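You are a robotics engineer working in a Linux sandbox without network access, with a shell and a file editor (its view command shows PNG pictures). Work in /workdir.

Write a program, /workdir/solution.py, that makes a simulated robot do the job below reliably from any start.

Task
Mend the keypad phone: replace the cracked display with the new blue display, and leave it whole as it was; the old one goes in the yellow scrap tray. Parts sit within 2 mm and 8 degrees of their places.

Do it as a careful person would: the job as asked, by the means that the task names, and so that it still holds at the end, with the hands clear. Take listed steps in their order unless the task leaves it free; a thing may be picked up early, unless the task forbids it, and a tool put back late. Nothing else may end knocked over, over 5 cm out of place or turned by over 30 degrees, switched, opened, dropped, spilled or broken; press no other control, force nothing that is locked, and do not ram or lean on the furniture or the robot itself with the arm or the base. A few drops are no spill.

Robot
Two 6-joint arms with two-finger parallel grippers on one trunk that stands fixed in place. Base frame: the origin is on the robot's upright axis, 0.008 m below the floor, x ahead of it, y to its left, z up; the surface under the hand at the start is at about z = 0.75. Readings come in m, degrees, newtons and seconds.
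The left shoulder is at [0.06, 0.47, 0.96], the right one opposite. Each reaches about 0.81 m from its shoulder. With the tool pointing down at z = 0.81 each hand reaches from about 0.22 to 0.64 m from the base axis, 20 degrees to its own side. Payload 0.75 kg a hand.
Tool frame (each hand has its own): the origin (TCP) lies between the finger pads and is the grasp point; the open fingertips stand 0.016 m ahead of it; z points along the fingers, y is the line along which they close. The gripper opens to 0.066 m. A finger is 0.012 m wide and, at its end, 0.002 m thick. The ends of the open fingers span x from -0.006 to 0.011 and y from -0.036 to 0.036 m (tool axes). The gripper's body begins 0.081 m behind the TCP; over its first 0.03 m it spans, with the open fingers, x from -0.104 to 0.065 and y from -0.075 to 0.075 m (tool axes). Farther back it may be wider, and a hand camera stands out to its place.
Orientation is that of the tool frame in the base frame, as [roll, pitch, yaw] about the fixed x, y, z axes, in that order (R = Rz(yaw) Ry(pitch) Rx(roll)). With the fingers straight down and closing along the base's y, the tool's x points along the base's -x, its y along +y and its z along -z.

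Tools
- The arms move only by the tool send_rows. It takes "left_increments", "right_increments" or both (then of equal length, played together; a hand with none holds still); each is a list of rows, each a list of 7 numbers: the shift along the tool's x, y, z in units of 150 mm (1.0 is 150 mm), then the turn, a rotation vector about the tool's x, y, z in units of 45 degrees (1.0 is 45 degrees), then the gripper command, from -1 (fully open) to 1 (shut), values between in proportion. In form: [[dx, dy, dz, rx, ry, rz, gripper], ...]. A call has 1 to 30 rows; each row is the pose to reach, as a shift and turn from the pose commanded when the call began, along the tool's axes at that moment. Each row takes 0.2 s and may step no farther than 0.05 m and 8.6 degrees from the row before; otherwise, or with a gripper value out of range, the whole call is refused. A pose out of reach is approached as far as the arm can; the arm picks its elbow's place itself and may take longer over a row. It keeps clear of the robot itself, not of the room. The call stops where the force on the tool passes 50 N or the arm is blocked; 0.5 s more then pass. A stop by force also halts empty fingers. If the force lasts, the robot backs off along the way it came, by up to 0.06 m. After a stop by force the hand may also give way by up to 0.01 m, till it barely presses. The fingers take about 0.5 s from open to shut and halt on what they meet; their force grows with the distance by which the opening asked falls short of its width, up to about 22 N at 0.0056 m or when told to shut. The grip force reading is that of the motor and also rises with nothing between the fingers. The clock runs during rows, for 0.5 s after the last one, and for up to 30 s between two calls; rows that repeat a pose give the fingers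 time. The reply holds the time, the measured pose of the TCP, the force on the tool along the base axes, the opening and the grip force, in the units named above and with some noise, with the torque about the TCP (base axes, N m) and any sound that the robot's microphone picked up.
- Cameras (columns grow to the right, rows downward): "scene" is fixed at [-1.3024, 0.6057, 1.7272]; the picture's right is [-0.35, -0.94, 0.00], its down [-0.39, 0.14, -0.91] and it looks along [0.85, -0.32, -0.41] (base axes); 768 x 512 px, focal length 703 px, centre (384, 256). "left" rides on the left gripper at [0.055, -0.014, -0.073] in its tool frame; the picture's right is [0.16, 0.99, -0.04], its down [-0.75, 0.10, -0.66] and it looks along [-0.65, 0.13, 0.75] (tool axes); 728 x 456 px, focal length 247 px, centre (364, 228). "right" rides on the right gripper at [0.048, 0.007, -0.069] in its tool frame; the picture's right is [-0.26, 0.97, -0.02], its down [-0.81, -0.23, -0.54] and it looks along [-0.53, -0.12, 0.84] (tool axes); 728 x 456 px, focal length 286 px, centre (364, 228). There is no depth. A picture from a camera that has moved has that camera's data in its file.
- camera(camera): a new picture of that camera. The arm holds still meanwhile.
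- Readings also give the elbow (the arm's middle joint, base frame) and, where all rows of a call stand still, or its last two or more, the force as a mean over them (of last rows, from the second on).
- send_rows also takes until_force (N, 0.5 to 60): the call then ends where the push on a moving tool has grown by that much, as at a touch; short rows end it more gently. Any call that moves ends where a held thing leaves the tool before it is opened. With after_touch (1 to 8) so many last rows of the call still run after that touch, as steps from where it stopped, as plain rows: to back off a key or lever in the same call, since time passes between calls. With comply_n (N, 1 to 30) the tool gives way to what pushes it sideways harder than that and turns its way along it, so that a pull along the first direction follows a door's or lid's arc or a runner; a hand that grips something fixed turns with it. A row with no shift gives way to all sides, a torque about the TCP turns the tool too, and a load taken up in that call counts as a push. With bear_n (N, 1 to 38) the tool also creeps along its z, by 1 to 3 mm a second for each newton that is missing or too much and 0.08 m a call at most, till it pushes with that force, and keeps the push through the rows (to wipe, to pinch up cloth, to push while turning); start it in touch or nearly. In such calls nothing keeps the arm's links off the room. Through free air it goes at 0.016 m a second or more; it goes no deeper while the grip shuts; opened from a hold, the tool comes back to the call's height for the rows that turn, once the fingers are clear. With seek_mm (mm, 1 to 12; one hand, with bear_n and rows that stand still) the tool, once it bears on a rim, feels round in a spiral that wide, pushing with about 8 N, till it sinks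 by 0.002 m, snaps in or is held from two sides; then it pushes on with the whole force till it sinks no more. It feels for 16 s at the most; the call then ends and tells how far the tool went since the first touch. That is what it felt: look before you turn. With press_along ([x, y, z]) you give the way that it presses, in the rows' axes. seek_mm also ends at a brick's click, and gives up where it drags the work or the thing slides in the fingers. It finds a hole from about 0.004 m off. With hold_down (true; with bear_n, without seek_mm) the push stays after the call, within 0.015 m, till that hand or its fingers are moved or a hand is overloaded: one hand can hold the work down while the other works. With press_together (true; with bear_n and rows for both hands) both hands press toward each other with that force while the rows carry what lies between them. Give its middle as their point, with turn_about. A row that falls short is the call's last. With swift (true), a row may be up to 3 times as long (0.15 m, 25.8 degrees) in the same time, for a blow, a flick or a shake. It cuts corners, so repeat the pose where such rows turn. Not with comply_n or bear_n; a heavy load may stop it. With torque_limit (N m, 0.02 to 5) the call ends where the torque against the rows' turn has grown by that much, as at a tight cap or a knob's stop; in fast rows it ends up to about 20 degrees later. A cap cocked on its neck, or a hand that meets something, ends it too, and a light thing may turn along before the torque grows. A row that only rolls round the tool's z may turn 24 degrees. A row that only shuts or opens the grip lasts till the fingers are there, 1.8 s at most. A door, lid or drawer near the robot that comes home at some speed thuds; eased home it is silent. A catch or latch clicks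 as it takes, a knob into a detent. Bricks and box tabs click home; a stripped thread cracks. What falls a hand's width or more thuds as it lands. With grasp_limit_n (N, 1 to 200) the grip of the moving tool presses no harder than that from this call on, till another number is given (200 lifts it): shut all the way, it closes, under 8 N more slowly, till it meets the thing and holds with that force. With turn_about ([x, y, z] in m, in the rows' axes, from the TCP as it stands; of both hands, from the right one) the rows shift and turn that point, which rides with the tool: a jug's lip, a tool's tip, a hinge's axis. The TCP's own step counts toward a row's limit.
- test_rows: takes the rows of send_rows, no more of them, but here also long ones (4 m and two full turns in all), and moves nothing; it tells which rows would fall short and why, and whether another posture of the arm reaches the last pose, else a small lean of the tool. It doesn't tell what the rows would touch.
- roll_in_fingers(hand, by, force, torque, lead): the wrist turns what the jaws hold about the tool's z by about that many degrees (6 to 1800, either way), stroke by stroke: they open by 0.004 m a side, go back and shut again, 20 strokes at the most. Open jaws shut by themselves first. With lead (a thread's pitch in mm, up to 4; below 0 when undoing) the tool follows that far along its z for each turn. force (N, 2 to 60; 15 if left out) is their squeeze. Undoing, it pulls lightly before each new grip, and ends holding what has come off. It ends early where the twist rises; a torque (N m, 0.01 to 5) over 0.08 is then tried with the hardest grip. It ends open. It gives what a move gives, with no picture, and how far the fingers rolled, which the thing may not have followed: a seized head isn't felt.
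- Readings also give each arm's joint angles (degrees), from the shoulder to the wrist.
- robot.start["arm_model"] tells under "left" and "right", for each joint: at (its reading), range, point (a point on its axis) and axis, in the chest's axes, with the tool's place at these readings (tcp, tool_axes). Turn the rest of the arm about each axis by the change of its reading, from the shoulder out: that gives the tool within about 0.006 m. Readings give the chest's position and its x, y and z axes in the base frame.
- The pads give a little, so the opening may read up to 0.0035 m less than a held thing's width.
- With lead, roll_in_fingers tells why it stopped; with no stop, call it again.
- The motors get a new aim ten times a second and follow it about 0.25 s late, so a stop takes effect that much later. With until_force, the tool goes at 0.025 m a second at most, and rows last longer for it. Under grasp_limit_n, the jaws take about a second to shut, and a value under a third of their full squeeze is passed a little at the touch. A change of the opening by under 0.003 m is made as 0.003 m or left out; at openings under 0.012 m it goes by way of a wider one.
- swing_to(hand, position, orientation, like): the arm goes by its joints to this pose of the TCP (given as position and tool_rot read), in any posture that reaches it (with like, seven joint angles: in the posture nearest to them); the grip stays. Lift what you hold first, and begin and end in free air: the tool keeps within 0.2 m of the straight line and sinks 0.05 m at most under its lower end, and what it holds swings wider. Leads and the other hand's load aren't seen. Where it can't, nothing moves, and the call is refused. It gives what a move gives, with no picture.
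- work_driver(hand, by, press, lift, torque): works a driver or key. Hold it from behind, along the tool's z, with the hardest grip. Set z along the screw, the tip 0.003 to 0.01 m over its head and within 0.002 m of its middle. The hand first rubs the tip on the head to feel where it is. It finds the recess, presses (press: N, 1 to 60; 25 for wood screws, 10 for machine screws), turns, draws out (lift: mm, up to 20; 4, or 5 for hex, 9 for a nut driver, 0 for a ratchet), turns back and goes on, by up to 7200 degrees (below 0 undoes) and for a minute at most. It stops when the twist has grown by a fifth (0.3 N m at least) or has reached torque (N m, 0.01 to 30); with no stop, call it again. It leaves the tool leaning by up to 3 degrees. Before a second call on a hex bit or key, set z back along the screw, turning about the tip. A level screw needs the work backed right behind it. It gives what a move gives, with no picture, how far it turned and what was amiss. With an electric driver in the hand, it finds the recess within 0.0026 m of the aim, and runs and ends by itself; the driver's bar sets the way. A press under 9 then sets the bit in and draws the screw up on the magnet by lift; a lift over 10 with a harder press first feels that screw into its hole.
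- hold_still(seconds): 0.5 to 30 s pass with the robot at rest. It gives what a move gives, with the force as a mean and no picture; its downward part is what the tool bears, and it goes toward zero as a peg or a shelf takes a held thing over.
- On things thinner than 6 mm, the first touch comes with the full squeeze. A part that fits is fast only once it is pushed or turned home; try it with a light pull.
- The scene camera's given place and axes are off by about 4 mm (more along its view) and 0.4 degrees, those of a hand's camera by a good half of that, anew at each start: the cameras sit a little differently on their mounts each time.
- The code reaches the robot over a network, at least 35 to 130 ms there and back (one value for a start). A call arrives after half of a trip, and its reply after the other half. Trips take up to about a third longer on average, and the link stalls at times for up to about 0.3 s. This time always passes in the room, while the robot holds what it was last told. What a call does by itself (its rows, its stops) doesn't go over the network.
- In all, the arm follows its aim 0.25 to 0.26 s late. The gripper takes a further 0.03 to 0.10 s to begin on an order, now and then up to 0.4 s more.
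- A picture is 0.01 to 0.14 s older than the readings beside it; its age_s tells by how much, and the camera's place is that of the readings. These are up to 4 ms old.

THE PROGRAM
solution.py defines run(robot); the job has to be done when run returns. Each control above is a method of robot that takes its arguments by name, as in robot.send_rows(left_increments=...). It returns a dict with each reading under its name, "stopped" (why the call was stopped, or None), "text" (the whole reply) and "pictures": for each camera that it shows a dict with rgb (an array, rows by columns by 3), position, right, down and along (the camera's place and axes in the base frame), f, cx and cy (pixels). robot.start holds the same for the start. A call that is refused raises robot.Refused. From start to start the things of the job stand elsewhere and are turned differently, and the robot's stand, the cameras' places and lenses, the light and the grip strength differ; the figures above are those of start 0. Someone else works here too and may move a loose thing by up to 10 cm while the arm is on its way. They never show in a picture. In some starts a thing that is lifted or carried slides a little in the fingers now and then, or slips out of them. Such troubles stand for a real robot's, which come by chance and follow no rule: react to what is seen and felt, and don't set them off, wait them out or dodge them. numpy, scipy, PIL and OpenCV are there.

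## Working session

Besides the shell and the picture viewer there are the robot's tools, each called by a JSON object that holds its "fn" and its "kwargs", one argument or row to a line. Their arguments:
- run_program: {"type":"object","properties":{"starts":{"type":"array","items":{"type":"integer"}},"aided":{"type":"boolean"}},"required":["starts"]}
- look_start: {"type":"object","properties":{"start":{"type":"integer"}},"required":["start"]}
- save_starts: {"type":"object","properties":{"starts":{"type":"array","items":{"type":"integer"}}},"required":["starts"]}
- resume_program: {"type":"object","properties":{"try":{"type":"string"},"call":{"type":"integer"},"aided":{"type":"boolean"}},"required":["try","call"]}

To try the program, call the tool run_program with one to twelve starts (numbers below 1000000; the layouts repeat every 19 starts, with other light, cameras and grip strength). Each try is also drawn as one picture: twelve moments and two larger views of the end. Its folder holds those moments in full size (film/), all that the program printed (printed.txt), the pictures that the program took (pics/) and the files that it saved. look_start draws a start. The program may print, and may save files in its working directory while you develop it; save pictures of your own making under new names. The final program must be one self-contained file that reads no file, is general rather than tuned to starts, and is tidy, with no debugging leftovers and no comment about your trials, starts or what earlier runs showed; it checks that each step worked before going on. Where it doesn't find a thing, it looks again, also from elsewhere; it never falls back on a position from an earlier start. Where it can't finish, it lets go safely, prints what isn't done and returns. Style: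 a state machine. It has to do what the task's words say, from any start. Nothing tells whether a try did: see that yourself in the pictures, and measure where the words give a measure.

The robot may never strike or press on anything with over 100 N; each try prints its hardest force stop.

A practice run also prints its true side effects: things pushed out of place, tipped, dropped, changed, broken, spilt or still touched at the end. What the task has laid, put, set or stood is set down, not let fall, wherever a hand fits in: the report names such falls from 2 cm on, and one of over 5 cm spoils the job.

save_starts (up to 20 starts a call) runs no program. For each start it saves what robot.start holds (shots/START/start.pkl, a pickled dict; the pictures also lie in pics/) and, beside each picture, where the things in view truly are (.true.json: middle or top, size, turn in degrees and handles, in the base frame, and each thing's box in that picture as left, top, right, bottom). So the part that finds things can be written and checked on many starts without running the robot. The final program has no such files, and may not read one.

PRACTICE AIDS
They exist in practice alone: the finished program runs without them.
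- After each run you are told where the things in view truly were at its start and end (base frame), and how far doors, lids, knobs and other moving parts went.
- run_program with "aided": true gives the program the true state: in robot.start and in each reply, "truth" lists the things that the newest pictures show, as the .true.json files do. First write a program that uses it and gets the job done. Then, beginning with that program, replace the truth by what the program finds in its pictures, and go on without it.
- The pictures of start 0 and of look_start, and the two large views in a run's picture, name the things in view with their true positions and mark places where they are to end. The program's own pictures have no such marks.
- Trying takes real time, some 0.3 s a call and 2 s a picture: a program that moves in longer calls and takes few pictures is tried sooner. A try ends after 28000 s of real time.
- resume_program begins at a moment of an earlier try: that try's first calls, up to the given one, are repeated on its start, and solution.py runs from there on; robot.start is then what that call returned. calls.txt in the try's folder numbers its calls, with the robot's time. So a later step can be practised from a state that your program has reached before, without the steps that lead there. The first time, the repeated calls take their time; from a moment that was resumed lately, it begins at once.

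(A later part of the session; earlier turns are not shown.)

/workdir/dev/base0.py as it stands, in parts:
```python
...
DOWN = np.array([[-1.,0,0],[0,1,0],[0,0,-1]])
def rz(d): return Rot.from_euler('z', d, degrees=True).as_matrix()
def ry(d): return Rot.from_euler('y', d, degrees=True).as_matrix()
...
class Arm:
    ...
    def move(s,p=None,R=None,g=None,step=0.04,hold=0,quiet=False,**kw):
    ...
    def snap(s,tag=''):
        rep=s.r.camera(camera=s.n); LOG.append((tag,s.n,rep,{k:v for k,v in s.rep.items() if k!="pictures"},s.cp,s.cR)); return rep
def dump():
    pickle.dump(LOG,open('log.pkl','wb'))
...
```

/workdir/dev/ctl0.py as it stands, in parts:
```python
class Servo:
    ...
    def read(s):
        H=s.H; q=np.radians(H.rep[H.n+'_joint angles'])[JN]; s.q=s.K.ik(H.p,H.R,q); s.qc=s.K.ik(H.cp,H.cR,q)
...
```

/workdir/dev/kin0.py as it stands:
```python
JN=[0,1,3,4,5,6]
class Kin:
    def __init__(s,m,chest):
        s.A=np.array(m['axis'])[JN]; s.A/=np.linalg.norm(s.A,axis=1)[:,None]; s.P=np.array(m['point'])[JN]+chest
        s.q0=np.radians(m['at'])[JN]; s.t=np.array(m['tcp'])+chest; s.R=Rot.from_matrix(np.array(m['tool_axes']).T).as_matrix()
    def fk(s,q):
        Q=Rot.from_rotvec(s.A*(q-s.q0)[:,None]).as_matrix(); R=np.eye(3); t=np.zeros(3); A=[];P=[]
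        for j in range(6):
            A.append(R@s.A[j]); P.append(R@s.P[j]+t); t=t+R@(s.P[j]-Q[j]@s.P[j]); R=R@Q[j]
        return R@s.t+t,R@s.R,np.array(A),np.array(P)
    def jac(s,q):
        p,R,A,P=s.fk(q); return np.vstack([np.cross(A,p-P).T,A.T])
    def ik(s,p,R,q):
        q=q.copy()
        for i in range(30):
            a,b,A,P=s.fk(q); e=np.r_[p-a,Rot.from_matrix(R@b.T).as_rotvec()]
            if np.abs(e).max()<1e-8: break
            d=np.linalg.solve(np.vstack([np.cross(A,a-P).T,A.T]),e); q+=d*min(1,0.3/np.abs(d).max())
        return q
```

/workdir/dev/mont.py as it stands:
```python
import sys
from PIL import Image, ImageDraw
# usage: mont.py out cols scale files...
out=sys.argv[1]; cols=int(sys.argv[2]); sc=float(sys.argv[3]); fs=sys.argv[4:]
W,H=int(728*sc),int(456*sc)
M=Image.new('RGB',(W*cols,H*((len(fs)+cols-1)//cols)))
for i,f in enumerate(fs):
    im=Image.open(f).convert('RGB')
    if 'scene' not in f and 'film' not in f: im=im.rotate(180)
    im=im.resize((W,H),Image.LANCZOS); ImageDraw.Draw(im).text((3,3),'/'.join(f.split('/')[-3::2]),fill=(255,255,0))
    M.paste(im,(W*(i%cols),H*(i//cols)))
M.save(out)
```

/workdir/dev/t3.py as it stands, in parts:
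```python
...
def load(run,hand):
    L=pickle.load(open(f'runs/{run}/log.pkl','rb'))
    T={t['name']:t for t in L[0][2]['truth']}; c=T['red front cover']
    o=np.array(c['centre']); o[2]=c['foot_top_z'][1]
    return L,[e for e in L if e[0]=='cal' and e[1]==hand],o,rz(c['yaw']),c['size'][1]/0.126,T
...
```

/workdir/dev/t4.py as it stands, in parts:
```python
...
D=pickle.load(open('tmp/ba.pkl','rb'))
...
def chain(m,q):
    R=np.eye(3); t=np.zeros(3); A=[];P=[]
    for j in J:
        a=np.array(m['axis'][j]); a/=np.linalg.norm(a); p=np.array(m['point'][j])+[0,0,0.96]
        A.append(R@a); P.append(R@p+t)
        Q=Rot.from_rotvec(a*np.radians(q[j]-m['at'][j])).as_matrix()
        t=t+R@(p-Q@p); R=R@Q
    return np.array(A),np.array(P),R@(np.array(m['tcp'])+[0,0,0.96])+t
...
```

```bash
cd /workdir; python3 -c "
import pickle,numpy as np
np.set_printoptions(precision=2, suppress=True, linewidth=200,floatmode='fixed',sign=' ')
L=pickle.load(open('runs/005_start1/log.pkl','rb'))
for e in L[72:90]: print(e[1][0],e[2][:5],e[3][:5],e[4][:5],e[5][:3]*1000)
L=pickle.load(open('runs/005_start0/log.pkl','rb'))
for e in L[72:90]: print(e[1][0],e[2][:5],e[3][:5],e[4][:5],e[5][:3]*1000)
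"
```

```text
h [ -0.15 -13.60  33.56   0.29 -20.09] [ -0.12 -12.57  33.14   0.02 -19.65] [-0.20 -1.83  0.92  0.43 -0.74] [ 20.90 -19.40  10.70]
h [  0.00   6.75 -15.33   0.18   7.52] [ -0.03   7.64 -16.77   0.24   8.65] [-0.07 -0.33  1.10  0.39 -0.98] [ 4.20 -3.80  1.70]
h [ 0.00  1.92 -4.13  0.00  1.65] [ 0.00  2.70 -5.48  0.03  2.36] [-0.04 -0.67  1.72  0.24 -1.12] [-0.10  0.20  1.10]
h [ 0.00 -0.53  0.84  0.00 -0.45] [-0.03 -0.12 -0.09  0.00  0.21] [ 0.00 -1.73  2.08  0.19 -1.53] [-0.20 -0.10 -0.60]
h [ 0.00 -0.42  0.94  0.00 -0.67] [ 0.04  0.06  1.45 -0.17 -1.10] [-0.04 -2.23  1.60  0.33 -1.13] [ 0.90 -1.30  7.60]
h [ 0.00 -0.49 -0.48  0.11  0.41] [-0.03 -0.07 -1.53  0.03  1.03] [ 0.00 -2.68  2.10  0.50 -1.39] [-0.80  0.00 -1.10]
h [ 0.00 -0.40  1.01  0.15 -0.60] [ 0.02 -0.47  0.41 -0.04 -0.43] [-0.02 -2.64  2.46  0.73 -1.51] [-1.60  0.80 -3.90]
h [ 0.00  0.08  0.59  0.14 -0.16] [-0.01  0.65 -0.10  0.39  0.03] [-0.01 -0.86  2.84  0.50 -1.62] [ 0.20  0.90  2.40]
d [ 0.00 -0.55  1.02 -0.23 -0.55] [ 0.01 -0.27  1.07 -0.52 -0.34] [-0.02 -2.96  2.82  0.14 -1.87] [ 0.60 -1.80  3.20]
d [ 0.00 -0.12  0.00  0.27 -0.39] [ 0.01 -0.63  0.73  0.35 -1.22] [-0.02 -2.31  1.79  0.55 -0.94] [-0.80  1.20 -1.50]
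d [ 0.00  0.34  0.00 -0.10  0.18] [-0.03  0.46  0.13 -0.13  0.46] [ 0.01 -0.70  1.86  0.03 -1.36] [ 1.10 -1.50  2.00]
d [ 0.00  0.00  0.00  0.11 -0.52] [ 0.02  0.41  0.08  0.23 -0.83] [-0.02 -1.56  1.96  0.47 -1.04] [ 0.60  0.30  4.70]
d [ 0.00 -0.26  0.00 -0.18  0.12] [ 0.00 -0.98  1.30 -0.20 -0.55] [-0.01 -1.84  0.78  0.04 -0.43] [ 0.60 -0.60 -0.70]
d [ 0.00  0.76 -1.00  0.00  0.31] [-0.02  0.91 -1.67 -0.18  1.46] [ 0.01 -0.78  2.24  0.34 -1.55] [ 0.80 -1.90 -2.00]
d [ 0.00 -0.06  0.89  0.25 -1.44] [-0.02  0.19  1.74  0.32 -1.42] [ 0.02 -2.46  1.99  0.46 -1.21] [ 3.10 -2.70  7.10]
d [ 0.00 -0.18 -0.63  0.00 -0.33] [ 0.01 -0.27 -1.70 -0.06  0.56] [-0.01 -2.40  2.98  0.42 -2.08] [-0.90  0.80 -6.60]
d [ 0.00  0.14  1.36  0.00 -1.22] [ 0.02  0.15  1.87  0.08 -2.23] [-0.03 -0.71  2.03  0.26 -1.11] [-0.70  1.30  2.70]
d [ 0.00  0.15 -0.43 -0.14  0.77] [ 0.00  0.05  0.63 -0.56  0.35] [-0.02 -0.61  1.12  0.44 -0.55] [ 0.90 -2.70  4.50]
h [ 0.00  2.04  2.14  0.19 -4.41] [-0.01  2.11  2.13  0.13 -4.40] [ 0.01  0.48  0.51  0.20 -0.32] [ 0.50  1.00  0.50]
h [ 0.00  0.15 -0.38  0.08  0.16] [-0.00  0.50 -0.74  0.26  0.72] [ 0.01  0.16  0.01 -0.00 -0.41] [ 1.00  0.30  1.50]
h [ 0.00 -0.35  0.36 -0.17 -0.57] [-0.01 -0.01  0.15 -0.25 -0.48] [ 0.01 -1.15  0.72 -0.07 -0.39] [-0.30  0.20  2.20]
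h [ 0.00 -0.23  0.00  0.10  0.15] [-0.00  0.02 -0.03  0.01  0.15] [ 0.01 -1.43  0.45  0.17 -0.14] [ 0.00  0.50  2.20]
h [ 0.00 -0.23  0.00  0.09  0.00] [ 0.02 -0.06  0.06  0.24  0.20] [-0.02 -1.63  0.28  0.05 -0.39] [ 1.30  0.50  1.90]
h [ 0.00 -0.20  0.00 -0.20 -0.23] [ 0.02 -0.22  0.03 -0.33 -0.21] [-0.03 -1.64  0.22  0.02 -0.37] [-0.10  0.30  0.00]
h [ 0.00  0.00  0.00  0.08  0.00] [-0.03  0.06 -0.11  0.14 -0.10] [ 0.02 -1.21  0.33  0.07 -0.20] [-0.50 -0.40  0.00]
h [ 0.00  0.00  0.00  0.00  0.17] [-0.01  0.01  0.02  0.03  0.39] [ 0.02 -0.95  0.26  0.02 -0.36] [ 0.50  0.70  0.20]
d [ 0.00  0.00  0.36  0.00 -0.77] [ 0.01 -0.06  0.50 -0.19 -0.99] [ 0.00 -0.74  0.47  0.22 -0.14] [-0.60  0.30  0.10]
d [ 0.00  0.20  0.00  0.19 -0.08] [-0.03  0.26 -0.04  0.16 -0.08] [ 0.03  0.28  0.37  0.13 -0.25] [-0.40  0.20  0.30]
d [ 0.00  0.18  0.00  0.12 -0.09] [ 0.03  0.15  0.04 -0.06  0.03] [-0.02  0.34  0.24  0.30 -0.37] [ 0.10  0.60 -0.10]
d [ 0.00  0.22  0.00  0.09 -0.30] [ 0.00  0.22  0.05  0.23 -0.21] [-0.01  0.33  0.17  0.19 -0.49] [ 0.70  0.10  0.20]
d [ 0.00  0.19  0.00 -0.15 -0.29] [-0.02  0.22 -0.01 -0.00 -0.21] [ 0.01  0.30  0.19 -0.19 -0.53] [ 0.40  0.00  0.20]
d [ 0.00  0.00  0.36 -0.09 -0.62] [ 0.02  0.04 -0.05 -0.54 -0.16] [-0.01 -0.22  0.95  0.22 -0.94] [-1.30  0.50 -1.70]
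d [ 0.00  0.11  0.54  0.39 -0.75] [ 0.01  0.14  0.78  0.19 -1.29] [-0.01  0.28  0.74  0.45 -0.43] [-0.80  0.00  1.50]
d [ 0.00  0.05  0.00  0.19  0.12] [-0.01  0.05 -0.10  0.08  0.11] [ 0.01  0.30  0.64  0.46 -0.14] [-0.70 -0.10 -0.50]
d [ 0.00  0.26  0.00  0.14  0.00] [-0.02  0.24  0.10  0.63 -0.11] [ 0.03  0.32  0.39 -0.08 -0.18] [ 1.20 -0.70  0.30]
d [ 0.00  0.18  0.00 -0.42 -0.20] [ 0.01  0.22  0.02 -0.57 -0.70] [ 0.00  0.26  0.35  0.15 -0.20] [-1.30 -0.90  0.50]
```

```bash
cd /workdir
cat > dev/t10.py <<'EOF'
from lib import *
exec(open('dev/t4.py').read().split('for key,d')[0].split('\n',1)[1])
key=('003_start0','right'); d=D[key]; V=d['V']
for v in V: v['A'],v['P'],tcp=chain(d['model'],v['q'])
def pose(v,dq,mt):
    R=v['Rr']@Rot.from_rotvec(np.radians(mt[:3])).as_matrix(); p=v['pr']+v['Rr']@np.array([4.3,-1.8,4.1])*1e-3
    Qs=Rot.from_rotvec(v['A']*np.radians(dq)[:,None]).as_matrix()
    for j in range(5,-1,-1): R=Qs[j]@R; p=Qs[j]@(p-v['P'][j])+v['P'][j]
    return R,p
def f(x):
    W=d['W']+x[:60].reshape(-1,3)*1e-3; r=[]
    for v,e in zip(V,x[69:].reshape(-1,6)):
        R,p=pose(v,x[60:66]+e,x[66:69]); ks=list(v['obs']); c=(W[ks]-p)@R
        r.append((v['c']+v['f']*c[:,:2]/c[:,2:]-np.array([v['obs'][i] for i in ks])).ravel()/0.1)
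    ax=W[0]+W[1]-W[2]-W[3]
    return np.concatenate(r+[x[60:66]/2,x[66:69]/0.25,x[69:]/0.07,(W[:4].mean(0)-d['o'])[:2]/0.0005,[(W[4:19,2].mean()-d['o'][2]+0.001)/0.001,ax@d['Rw'][:,0]/0.001],(W[:4,2]-W[:4,2].mean())/0.0002])
so=least_squares(f,np.zeros(69+6*len(V))); x=so.x; W=d['W']+x[:60].reshape(-1,3)*1e-3
print(x[60:69],(((W-d['o'])@d['Rw'])*1000).round(1).tolist())
EOF
python3 dev/t10.py
```

```text
[ 0.5379 -0.2269  0.3133  0.1291 -1.5119 -0.0435 -0.0414 -0.3265  0.6574] [[-44.5, 75.9, -20.3], [41.1, 76.2, -19.9], [-43.7, -73.6, -20.2], [42.4, -73.0, -19.8], [-14.3, -13.6, -1.2], [-1.4, -13.9, -1.1], [11.6, -14.0, -1.2], [-14.4, -24.3, -1.3], [-1.4, -24.5, -1.2], [11.5, -24.7, -1.1], [-14.5, -32.7, -1.2], [-1.5, -32.8, -1.2], [11.4, -33.0, -1.1], [-14.5, -41.4, -1.3], [-1.6, -41.5, -1.2], [11.3, -41.7, -1.1], [-14.2, -50.2, -1.3], [-1.2, -50.3, -1.2], [11.7, -50.4, -1.1], [-44.9, 0.3, -20.7]]
```

```bash
cd /workdir; cat > dev/hack0.py <<'EOF'
OFF=np.radians([0.5379,-0.2269,0.3133,0.1291,-1.5119,-0.0435]); TIP=np.array([0.003,0,0.0151])
MODEL={'at': [40.63, 7.05, 0.0, 82.93, -0.02, 91.02, 40.43], 'point': [[0.06, -0.47, -0.048], [0.06, -0.47, 0.0], [0.06, -0.47, 0.0], [0.1328, -0.4075, 0.2904], [0.2846, -0.2773, 0.2905], [0.3604, -0.2122, 0.2905], [0.3591, -0.2134, 0.1858]], 'axis': [[0.0, 0.0, 1.0], [-0.6512, 0.7589, 0.0], [0.0, 0.0, 0.0], [-0.6512, 0.7589, 0.0], [0.7589, 0.6512, 0.0003], [-0.6512, 0.7589, -0.0003], [-0.013, -0.0116, -0.9998]], 'tcp': [0.3579, -0.2145, 0.0908], 'tool_axes': [[-0.9999, -0.0027, 0.0123], [-0.0029, 0.9999, -0.0115], [-0.0122, -0.0116, -0.9999]]}
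K=Kin(MODEL,[0,0,0.96])
def qnow(H): return K.ik(H.p,H.R,np.radians(H.rep[H.n+'_joint angles'])[JN])
def tip(H):
    p,R,_,_=K.fk(qnow(H)+OFF); return p+R@TIP
def toread(H,t,R):
    p,R,_,_=K.fk(K.ik(np.array(t)-R@TIP,R,qnow(H))-OFF); return p,R
def go(H,t,R,**kw): return H.move(*toread(H,t,R),quiet=True,**kw)
def gw(w): return 1-2*w/0.066
def down(H,t,R,h=0.012,n=3):
    t=np.array(t); p,Rr=toread(H,t+[0,0,h],R); c=np.array([0,0,-0.004])
    for k in range(n):
        H.move(p+c+[0.004,-0.004,0.018],Rr,quiet=True); H.move(p+c,Rr,step=0.005,quiet=True); print('  hover err',((H.p-p)*1000).round(1))
        if np.linalg.norm((H.p-p)[:2])<0.0005: break
        c+=p-H.p
    for k in range(6):
        dz=t[2]-tip(H)[2]
        if dz>-0.0003 or H.F[2]>7: break
        H.move(H.cp+[0,0,max(dz,-0.004)],step=0.002,quiet=True)
    print('  at',((tip(H)-t)*1000).round(1),H.F)
def show(rep,names=None):
    for t in rep['truth']:
        if any(k in t['name'] for k in names or ['display','cover','keypad','ear','speak']): print('   ',t['name'],t['centre'],t['size'],t['yaw'],t['tilt'],t['foot_top_z'])
EOF
cat dev/base0.py dev/kin0.py dev/hack0.py > solution.py; cat >> solution.py <<'EOF'
def run(robot):
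    L=Arm(robot,'left'); H=Arm(robot,'right')
    L.move([0.3,0.35,1.02],DOWN,quiet=True)
    R=rz(2)@DOWN
    go(H,[0.381,-0.06,0.84],R)
    down(H,[0.381,-0.06,0.7745],R); H.snap()
    H.move(g=1,hold=5,quiet=True); H.snap(); print(H.w,H.ff,H.F)
    for k in range(8):
        rep=H.move(H.cp+[0,0,0.003],quiet=True); print(tip(H),H.F,H.w,[ (k,v) for k,v in rep.items() if k not in robot.start and 'allow' not in k])
    go(H,[0.381,-0.06,0.83],R); show(H.snap(),['cover'])
    go(H,[0.28,-0.2,0.83],R); down(H,[0.28,-0.2,0.75],R); H.snap()
    H.move(g=-1,hold=4,quiet=True); go(H,[0.28,-0.2,0.83],R); show(H.snap(),['cover'])
    for t,yaw,pitch in [([0.39,-0.06,0.81],0,0),([0.42,-0.06,0.795],0,0),([0.42,-0.06,0.795],70,0),([0.42,-0.06,0.795],-70,0),([0.42,-0.03,0.80],-90,-20),([0.38,-0.06,0.81],0,25)]:
        go(H,t,rz(yaw)@ry(pitch)@DOWN,hold=2); rep=H.snap('in')
    show(rep); print([t['name'] for t in rep['truth']])
    dump()
EOF
```

```text
(no output)
```

{"fn": "run_program", "kwargs": {
  "starts": [0],
  "aided": true
}}

```text
start 0: the program ran to its end; ended at 51 s after 48 calls; force stops 0; side effects: none; picture: runs/006_start0/film.png
truly, at the start (base frame, m): new blue display middle [0.4, -0.235, 0.766], turned 83.0 degrees; white keypad middle [0.35, -0.061, 0.775], turned -88.0 degrees; keypad phone body middle [0.381, -0.06, 0.766], turned -88.0 degrees; steel display clamp middle [0.406, -0.059, 0.774], turned -88.0 degrees; red front cover middle [0.381, -0.06, 0.776], turned -88.0 degrees; cracked display middle [0.404, -0.059, 0.772], turned -88.0 degrees; scrap top [0.406, 0.135, 0.754], turned -101.0 degrees; spare part board middle [0.401, -0.233, 0.756], turned -100.0 degrees; leaflet middle [0.615, -0.121, 0.9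], turned -98.0 degrees; yellow scrap tray middle [0.406, 0.135, 0.762], turned -101.0 degrees; brass thumb nut middle [0.29, 0.352, 0.765], turned -84.0 degrees; yellow screen adapter middle [0.372, 0.361, 0.768], turned -84.0 degrees
truly, at the end (base frame, m): new blue display middle [0.4, -0.235, 0.766], turned 83.0 degrees; gold mesh receiver middle [0.433, -0.058, 0.776], turned -87.0 degrees; white keypad middle [0.35, -0.062, 0.776], turned -88.0 degrees; keypad phone body middle [0.381, -0.06, 0.767], turned -88.0 degrees; steel display clamp middle [0.406, -0.059, 0.775], turned -88.0 degrees; red front cover middle [0.28, -0.198, 0.754], turned -88.0 degrees; cracked display middle [0.404, -0.059, 0.773], turned -88.0 degrees; scrap top [0.406, 0.135, 0.754], turned -101.0 degrees; spare part board middle [0.401, -0.233, 0.756], turned -100.0 degrees; yellow scrap tray middle [0.406, 0.135, 0.762], turned -101.0 degrees; leaflet middle [0.615, -0.121, 0.9], turned -98.0 degrees; brass thumb nut middle [0.29, 0.352, 0.765], turned -84.0 degrees; yellow screen adapter middle [0.372, 0.361, 0.768], turned -84.0 degrees; brass thumb nut middle [0.281, 0.436, 0.765], turned -84.0 degrees; red power adapter middle [0.363, 0.445, 0.768], turned -84.0 degrees; fixture parts board middle [0.368, 0.404, 0.756], turned -84.0 degrees
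  hover err [3.4 1.1 2. ]
  hover err [ 0.7 -0.5 -0.5]
  hover err [-0.5  0.3 -1.5]
  at [-0.8  0.1  0.1] [0.2 0.3 1.5]
0.0513 22.0 [0.  1.2 6.7]
[ 0.3798 -0.0591  0.7731] [1.8 2.5 4.9] 0.0513 []
[ 0.3798 -0.0591  0.7731] [2.1 4.3 0.1] 0.0513 []
[ 0.3796 -0.0591  0.7732] [ 3.7  5.4 -4.8] 0.0513 []
[ 0.3792 -0.0597  0.775 ] [ 4.3  3.9 -1.4] 0.0513 [('heard', 'pop')]
[ 0.3791 -0.0597  0.7755] [ 5.5  5.8 -2.7] 0.0513 []
[ 0.377  -0.0613  0.7765] [ 4.   5.2 -3. ] 0.0513 []
[ 0.377  -0.0613  0.7766] [ 4.4  6.9 -5.8] 0.0513 []
[ 0.3746 -0.062   0.7806] [ 2.8  3.4 -2.1] 0.0513 [('heard', 'pop')]
    red front cover [0.38, -0.065, 0.817] [0.052, 0.126, 0.01] -88.0 2 [0.81, 0.824]
  hover err [4.3 1.6 0.9]
  hover err [ 0.4  0.1 -1.1]
  at [0.2 1.4 1.9] [ 0.  -1.2 10.1]
    red front cover [0.28, -0.198, 0.754] [0.052, 0.126, 0.01] -88.0 0 [0.75, 0.759]
    new blue display [0.4, -0.235, 0.766] [0.038, 0.046, 0.006] 83.0 0 [0.763, 0.769]
    white keypad [0.35, -0.062, 0.776] [0.042, 0.054, 0.011] -88.0 0 [0.77, 0.781]
    keypad phone body [0.381, -0.06, 0.767] [0.052, 0.126, 0.01] -88.0 0 [0.762, 0.772]
    steel display clamp [0.406, -0.059, 0.775] [0.044, 0.065, 0.006] -88.0 0 [0.772, 0.778]
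    red front cover [0.28, -0.198, 0.754] [0.052, 0.126, 0.01] -88.0 0 [0.75, 0.759]
    cracked display [0.404, -0.059, 0.773] [0.038, 0.046, 0.006] -88.0 0 [0.77, 0.777]
['new blue display', 'gold mesh receiver', 'white keypad', 'keypad phone body', 'steel display clamp', 'red front cover', 'cracked display', 'scrap', 'spare part board', 'yellow scrap tray', 'leaflet', 'brass thumb nut', 'yellow screen adapter', 'brass thumb nut', 'red power adapter', 'fixture parts board']
```

```bash
cd /workdir
python3 dev/mont.py tmp/m0.png 2 1.1 $(ls runs/006_start0/pics/*right*.png | tail -6)
```

```text
(no output)
```

View /workdir/tmp/m0.png

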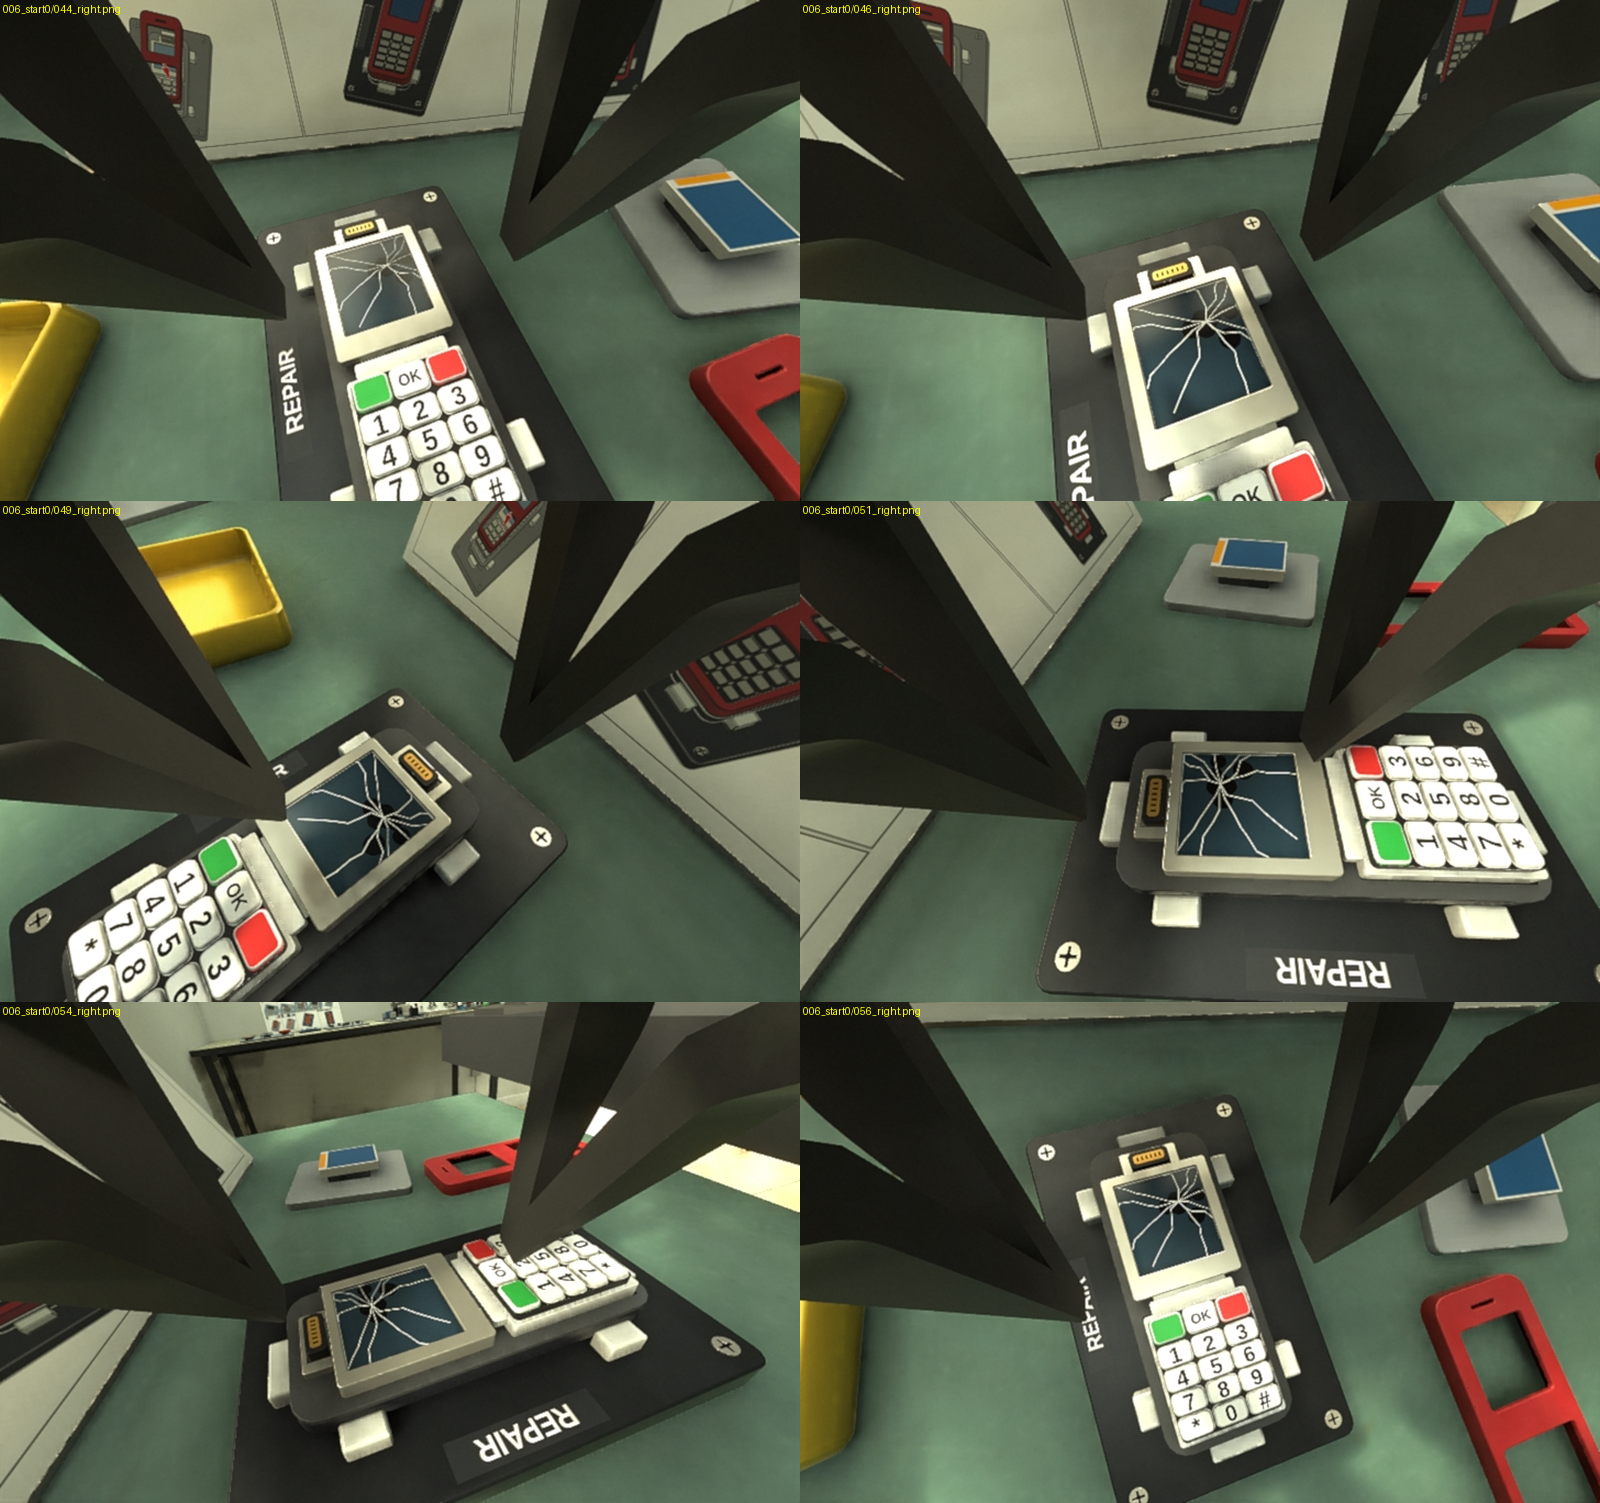

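```bash
cd /workdir; cat > dev/crop.py <<'EOF'
import sys, numpy as np, cv2
# crop.py out cols k w h file x y ...  (x,y = centre in the 180-rotated picture)
out=sys.argv[1]; cols=int(sys.argv[2]); k=float(sys.argv[3]); w=int(sys.argv[4]); h=int(sys.argv[5]); a=sys.argv[6:]; ims=[]
for f,x,y in zip(a[::3],a[1::3],a[2::3]):
    im=cv2.imread(f)[::-1,::-1]; x=int(np.clip(int(x)-w//2,0,728-w)); y=int(np.clip(int(y)-h//2,0,456-h))
    ims.append(cv2.resize((255*(im[y:y+h,x:x+w]/255.)**0.75).astype(np.uint8),None,fx=k,fy=k,interpolation=cv2.INTER_CUBIC))
while len(ims)%cols: ims.append(ims[0]*0)
cv2.imwrite(out,np.vstack([np.hstack(ims[i:i+cols]) for i in range(0,len(ims),cols)]))
EOF
P=runs/006_start0/pics; python3 dev/crop.py tmp/m0.png 3 3.4 150 150 $P/051_right.png 320 290 $P/051_right.png 490 290 $P/049_right.png 380 260 $P/054_right.png 310 320 $P/054_right.png 450 270 $P/049_right.png 260 370
python3 -c "
import pickle
L=pickle.load(open('runs/006_start0/log.pkl','rb'))
print([t for t in L[-1][2]['truth'] if 'rece' in t['name']])"
```

```text
[{'name': 'gold mesh receiver', 'centre': [0.433, -0.058, 0.776], 'size': [0.016, 0.007, 0.006], 'yaw': -87.0, 'tilt': 0, 'foot_top_z': [0.773, 0.779]}]
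```

View /workdir/tmp/m0.png

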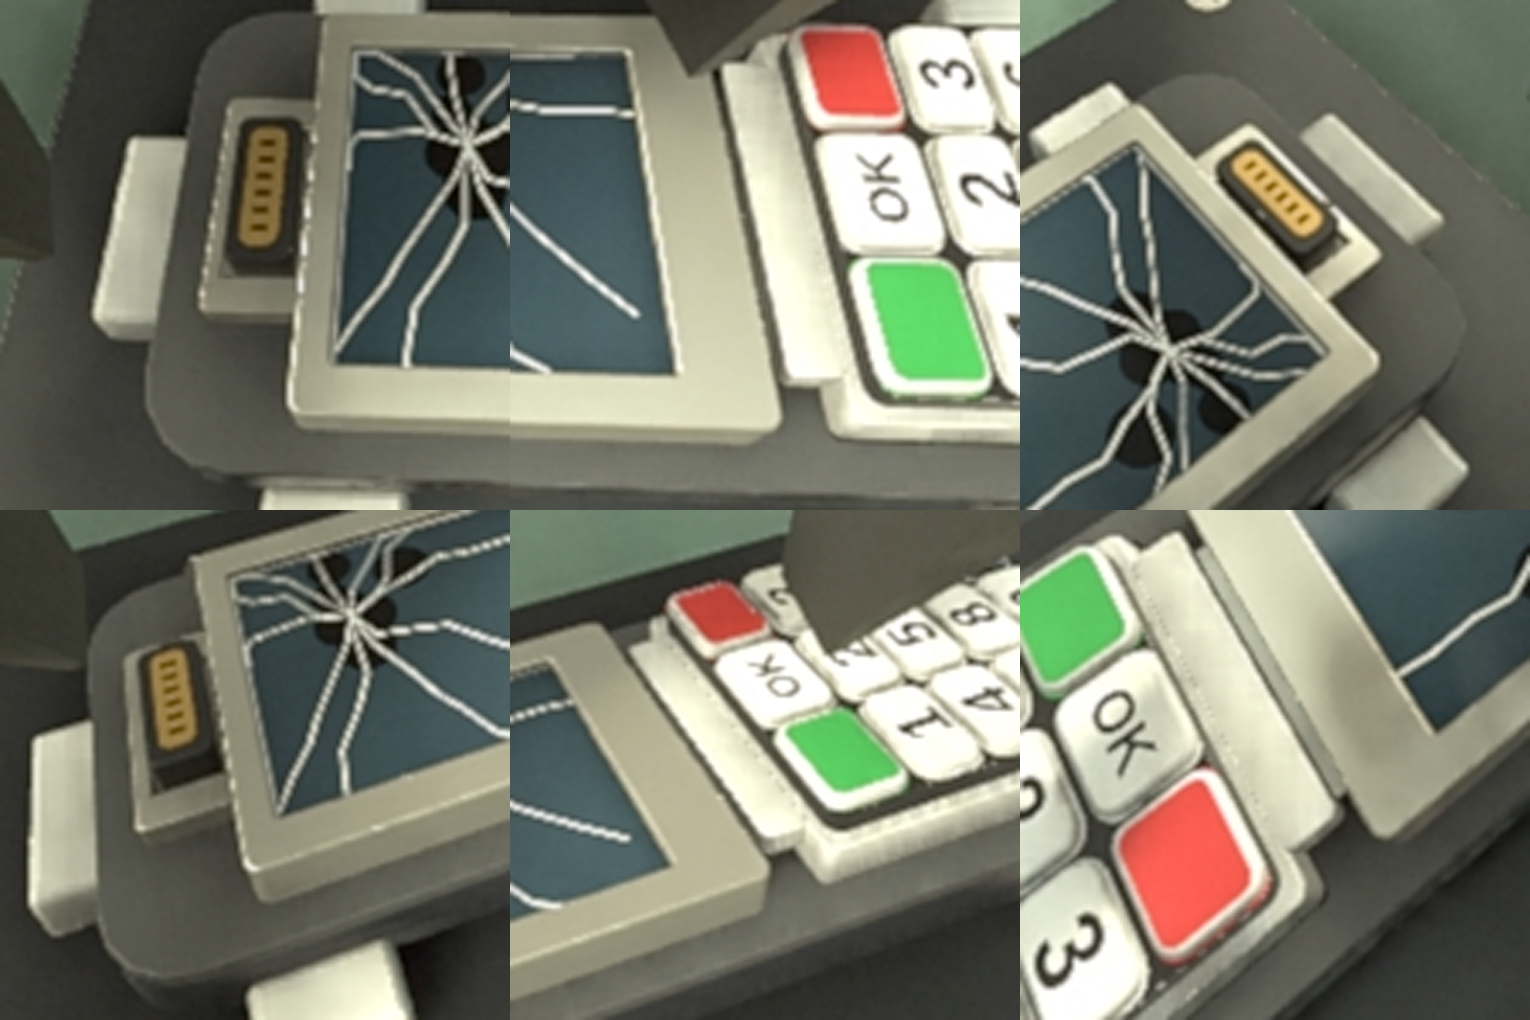

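```bash
cd /workdir
tail -3 runs/006_start0/calls.txt; cat dev/base0.py dev/kin0.py dev/hack0.py > solution.py; cat >> solution.py <<'EOF'
def extra(robot,rep): return [ (k,v) for k,v in rep.items() if k=='heard' or (k=='stopped' and v)]
def run(robot):
    H=Arm(robot,'right')
    R=rz(2)@DOWN
    for name,c,w,park in [('white keypad',[0.35,-0.0613,0.7745],0.042,[0.27,-0.28,0.75]),('clamp',[0.404,-0.059,0.7745],0.044,[0.35,-0.34,0.75]),('cracked',[0.404,-0.059,0.774],0.038,[0.26,-0.36,0.75])]:
        print('==',name)
        go(H,[c[0],c[1],0.81],R,g=gw(w+0.012))
        down(H,c,R); H.snap(name)
        H.move(g=1,hold=5,quiet=True); H.snap(name); print(H.w,H.ff,H.F,tip(H))
        for k in range(8):
            rep=H.move(H.cp+[0,0,0.003],quiet=True); print(tip(H),H.F,H.w,extra(robot,rep))
        go(H,[c[0],c[1],0.82],R); show(H.snap(name),[name,'body','rece'])
        go(H,park[:2]+[0.82],R); down(H,park,R,n=1)
        H.move(g=-1,hold=4,quiet=True); go(H,park[:2]+[0.79],R); show(H.snap(name),[name,'rece'])
        go(H,park[:2]+[0.83],R); go(H,[0.39,-0.06,0.83],R)
        for t,yaw,pitch in [([0.39,-0.06,0.80],0,10),([0.385,-0.06,0.795],-80,0)]:
            go(H,t,rz(yaw)@ry(pitch)@DOWN,hold=2); rep=H.snap('in')
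    H.move(quiet=True)
    dump()
EOF
```

```text
46 47.7 s camera
47 51.2 s send_rows
48 51.3 s camera
```

{"fn": "resume_program", "kwargs": {
  "try": "006_start0",
  "call": 47,
  "aided": true
}}

```text
start 0: the program ran to its end; ended at 169 s after 113 calls; force stops 0; side effects: the hand isn't clear of kp body; picture: runs/007_start0/film.png
truly, at the start (base frame, m): new blue display middle [0.4, -0.235, 0.766], turned 83.0 degrees; white keypad middle [0.35, -0.061, 0.775], turned -88.0 degrees; keypad phone body middle [0.381, -0.06, 0.766], turned -88.0 degrees; steel display clamp middle [0.406, -0.059, 0.774], turned -88.0 degrees; red front cover middle [0.381, -0.06, 0.776], turned -88.0 degrees; cracked display middle [0.404, -0.059, 0.772], turned -88.0 degrees; scrap top [0.406, 0.135, 0.754], turned -101.0 degrees; spare part board middle [0.401, -0.233, 0.756], turned -100.0 degrees; leaflet middle [0.615, -0.121, 0.9], turned -98.0 degrees; yellow scrap tray middle [0.406, 0.135, 0.762], turned -101.0 degrees; brass thumb nut middle [0.29, 0.352, 0.765], turned -84.0 degrees; yellow screen adapter middle [0.372, 0.361, 0.768], turned -84.0 degrees
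truly, at the end (base frame, m): new blue display middle [0.4, -0.235, 0.766], turned 83.0 degrees; gold mesh receiver middle [0.381, -0.338, 0.754], turned -89.0 degrees; white keypad middle [0.274, -0.278, 0.755], turned -88.0 degrees; keypad phone body middle [0.381, -0.06, 0.767], turned -88.0 degrees; steel display clamp middle [0.355, -0.339, 0.752], turned -89.0 degrees; red front cover middle [0.28, -0.198, 0.754], turned -88.0 degrees; cracked display middle [0.263, -0.358, 0.753], turned -88.0 degrees; scrap top [0.406, 0.135, 0.754], turned -101.0 degrees; spare part board middle [0.401, -0.233, 0.756], turned -100.0 degrees; yellow scrap tray middle [0.406, 0.135, 0.762], turned -101.0 degrees; leaflet middle [0.615, -0.121, 0.9], turned -98.0 degrees; brass thumb nut middle [0.29, 0.352, 0.765], turned -84.0 degrees; yellow screen adapter middle [0.372, 0.361, 0.768], turned -84.0 degrees; brass thumb nut middle [0.281, 0.436, 0.765], turned -84.0 degrees; red power adapter middle [0.363, 0.445, 0.768], turned -84.0 degrees; fixture parts board middle [0.368, 0.404, 0.756], turned -84.0 degrees
.0 0 [0.773, 0.779]
    white keypad [0.348, -0.067, 0.807] [0.042, 0.054, 0.011] -88.0 2 [0.801, 0.814]
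    keypad phone body [0.381, -0.06, 0.767] [0.052, 0.126, 0.01] -88.0 0 [0.762, 0.772]
  hover err [ 4.   2.1 -2. ]
  at [3.9 2.  4. ] [-2.1 -3.3 16.5]
    white keypad [0.274, -0.278, 0.755] [0.042, 0.054, 0.011] -88.0 0 [0.75, 0.76]
== clamp
  hover err [3.2 0.8 0.1]
  hover err [-1.6 -1.5 -0.1]
  hover err [ 0.5  0.5 -0. ]
  at [0.6 0.7 0.1] [-1.3 -0.8  1.5]
0.0431 22.4 [-2.3 -3.1  2.3] [ 0.4048 -0.0579  0.7745]
[ 0.4048 -0.0581  0.7745] [-1.3 -0.6  2. ] 0.0431 []
[ 0.4048 -0.0581  0.7745] [ 1.1  0.6 -1.2] 0.0431 []
[ 0.4048 -0.0581  0.7745] [ 2.9  3.3 -3.8] 0.0433 []
[ 0.4047 -0.0582  0.7748] [ 3.   4.6 -5.8] 0.0433 []
[ 0.4042 -0.0589  0.7774] [ 3.2  2.5 -1.6] 0.0431 [('heard', 'pop')]
[ 0.4041 -0.0591  0.7776] [ 5.3  5.  -2.4] 0.0431 []
[ 0.4038 -0.0598  0.7802] [ 2.2  4.3 -1.9] 0.0431 []
[ 0.4035 -0.0608  0.7827] [ 3.4  4.4 -2.2] 0.0431 []
    gold mesh receiver [0.429, -0.065, 0.805] [0.016, 0.007, 0.006] -88.0 2 [0.801, 0.808]
    keypad phone body [0.381, -0.06, 0.767] [0.052, 0.126, 0.01] -88.0 0 [0.762, 0.772]
    steel display clamp [0.402, -0.066, 0.804] [0.044, 0.065, 0.006] -88.0 2 [0.8, 0.808]
  hover err [ 4.5  1.4 -0.8]
  at [5.2 3.1 3.7] [-1.1 -0.5  9.6]
    gold mesh receiver [0.381, -0.338, 0.754] [0.016, 0.007, 0.006] -89.0 0 [0.751, 0.757]
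    steel display clamp [0.355, -0.339, 0.752] [0.044, 0.065, 0.006] -89.0 0 [0.75, 0.755]
== cracked
  hover err [ 3.8 -0.4  0.8]
  hover err [-2.4 -1.8 -3.9]
  hover err [2.  1.4 3.3]
  at [ 1.8  1.7 -1. ] [-1.  -1.   1.5]
0.037 22.4 [-0.4 -1.1  2.8] [ 0.4064 -0.0568  0.7728]
[ 0.4064 -0.0568  0.7728] [-0.8 -1.7  2.1] 0.037 []
[ 0.4062 -0.0569  0.7728] [1.8 0.5 1.7] 0.037 []
[ 0.4055 -0.0583  0.7727] [ 2.7  1.7 -0.2] 0.0369 []
[ 0.4055 -0.0584  0.7727] [ 3.1  3.6 -1.9] 0.037 []
[ 0.4054 -0.0586  0.773 ] [ 4.6  5.2 -6.3] 0.037 []
[ 0.4054 -0.0584  0.7734] [ 6.6  7.5 -5.5] 0.037 []
[ 0.4031 -0.062   0.7751] [ 1.9  2.3 -2. ] 0.037 []
[ 0.4023 -0.0622  0.7775] [ 1.7  1.4 -3.4] 0.037 []
    keypad phone body [0.381, -0.06, 0.767] [0.052, 0.126, 0.01] -88.0 0 [0.762, 0.772]
    cracked display [0.399, -0.066, 0.804] [0.038, 0.046, 0.006] -88.0 2 [0.8, 0.808]
  hover err [ 6.7  2.5 -1.9]
  at [6.7 2.8 2.4] [ 0.8 -0.9 10.5]
    gold mesh receiver [0.381, -0.338, 0.754] [0.016, 0.007, 0.006] -89.0 0 [0.751, 0.757]
    cracked display [0.263, -0.358, 0.753] [0.038, 0.046, 0.006] -88.0 0 [0.75, 0.756]
```

```bash
cd /workdir
head -16 runs/007_start0/printed.txt; tail -2 runs/007_start0/calls.txt; ls runs/007_start0/pics/*right.png | wc -l; F=($(ls runs/007_start0/pics/*right.png | tail -18)); python3 dev/crop.py tmp/m0.png 3 1.25 420 340 ${F[2]} 364 280 ${F[3]} 364 280 ${F[5]} 330 290 ${F[8]} 364 280 ${F[9]} 364 280 ${F[11]} 330 290 ${F[14]} 364 280 ${F[16]} 364 280 ${F[17]} 330 290
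```

```text
== white keypad
  hover err [ 1.8 -0.5 -0. ]
  hover err [1.6 1.7 0.9]
  hover err [-1.1 -0.6  0.4]
  at [-1.2 -0.2  0.3] [-0.4 -0.2  2.1]
0.041 21.8 [-1.2 -2.4  2.5] [ 0.3487 -0.061   0.7745]
[ 0.3485 -0.0612  0.7745] [ 0.6 -0.4  2.5] 0.041 []
[ 0.3484 -0.0614  0.7744] [ 1.1  1.9 -0.6] 0.041 []
[ 0.3484 -0.0615  0.7747] [ 3.2  3.2 -4. ] 0.041 []
[ 0.3482 -0.0611  0.7752] [ 3.6  6.7 -5.9] 0.041 []
[ 0.3477 -0.0653  0.776 ] [ 2.5  3.  -0.5] 0.041 []
[ 0.347  -0.0664  0.7767] [ 2.1  3.1 -2.4] 0.041 []
[ 0.3468 -0.0669  0.7806] [ 2.6  2.8 -2.4] 0.041 []
[ 0.3467 -0.0666  0.7828] [ 1.5  3.9 -2.6] 0.041 []
    gold mesh receiver [0.433, -0.059, 0.776] [0.016, 0.007, 0.006] -88.0 0 [0.773, 0.779]
    white keypad [0.348, -0.067, 0.807] [0.042, 0.054, 0.011] -88.0 2 [0.801, 0.814]
159 168.0 s camera
160 168.7 s send_rows
18
```

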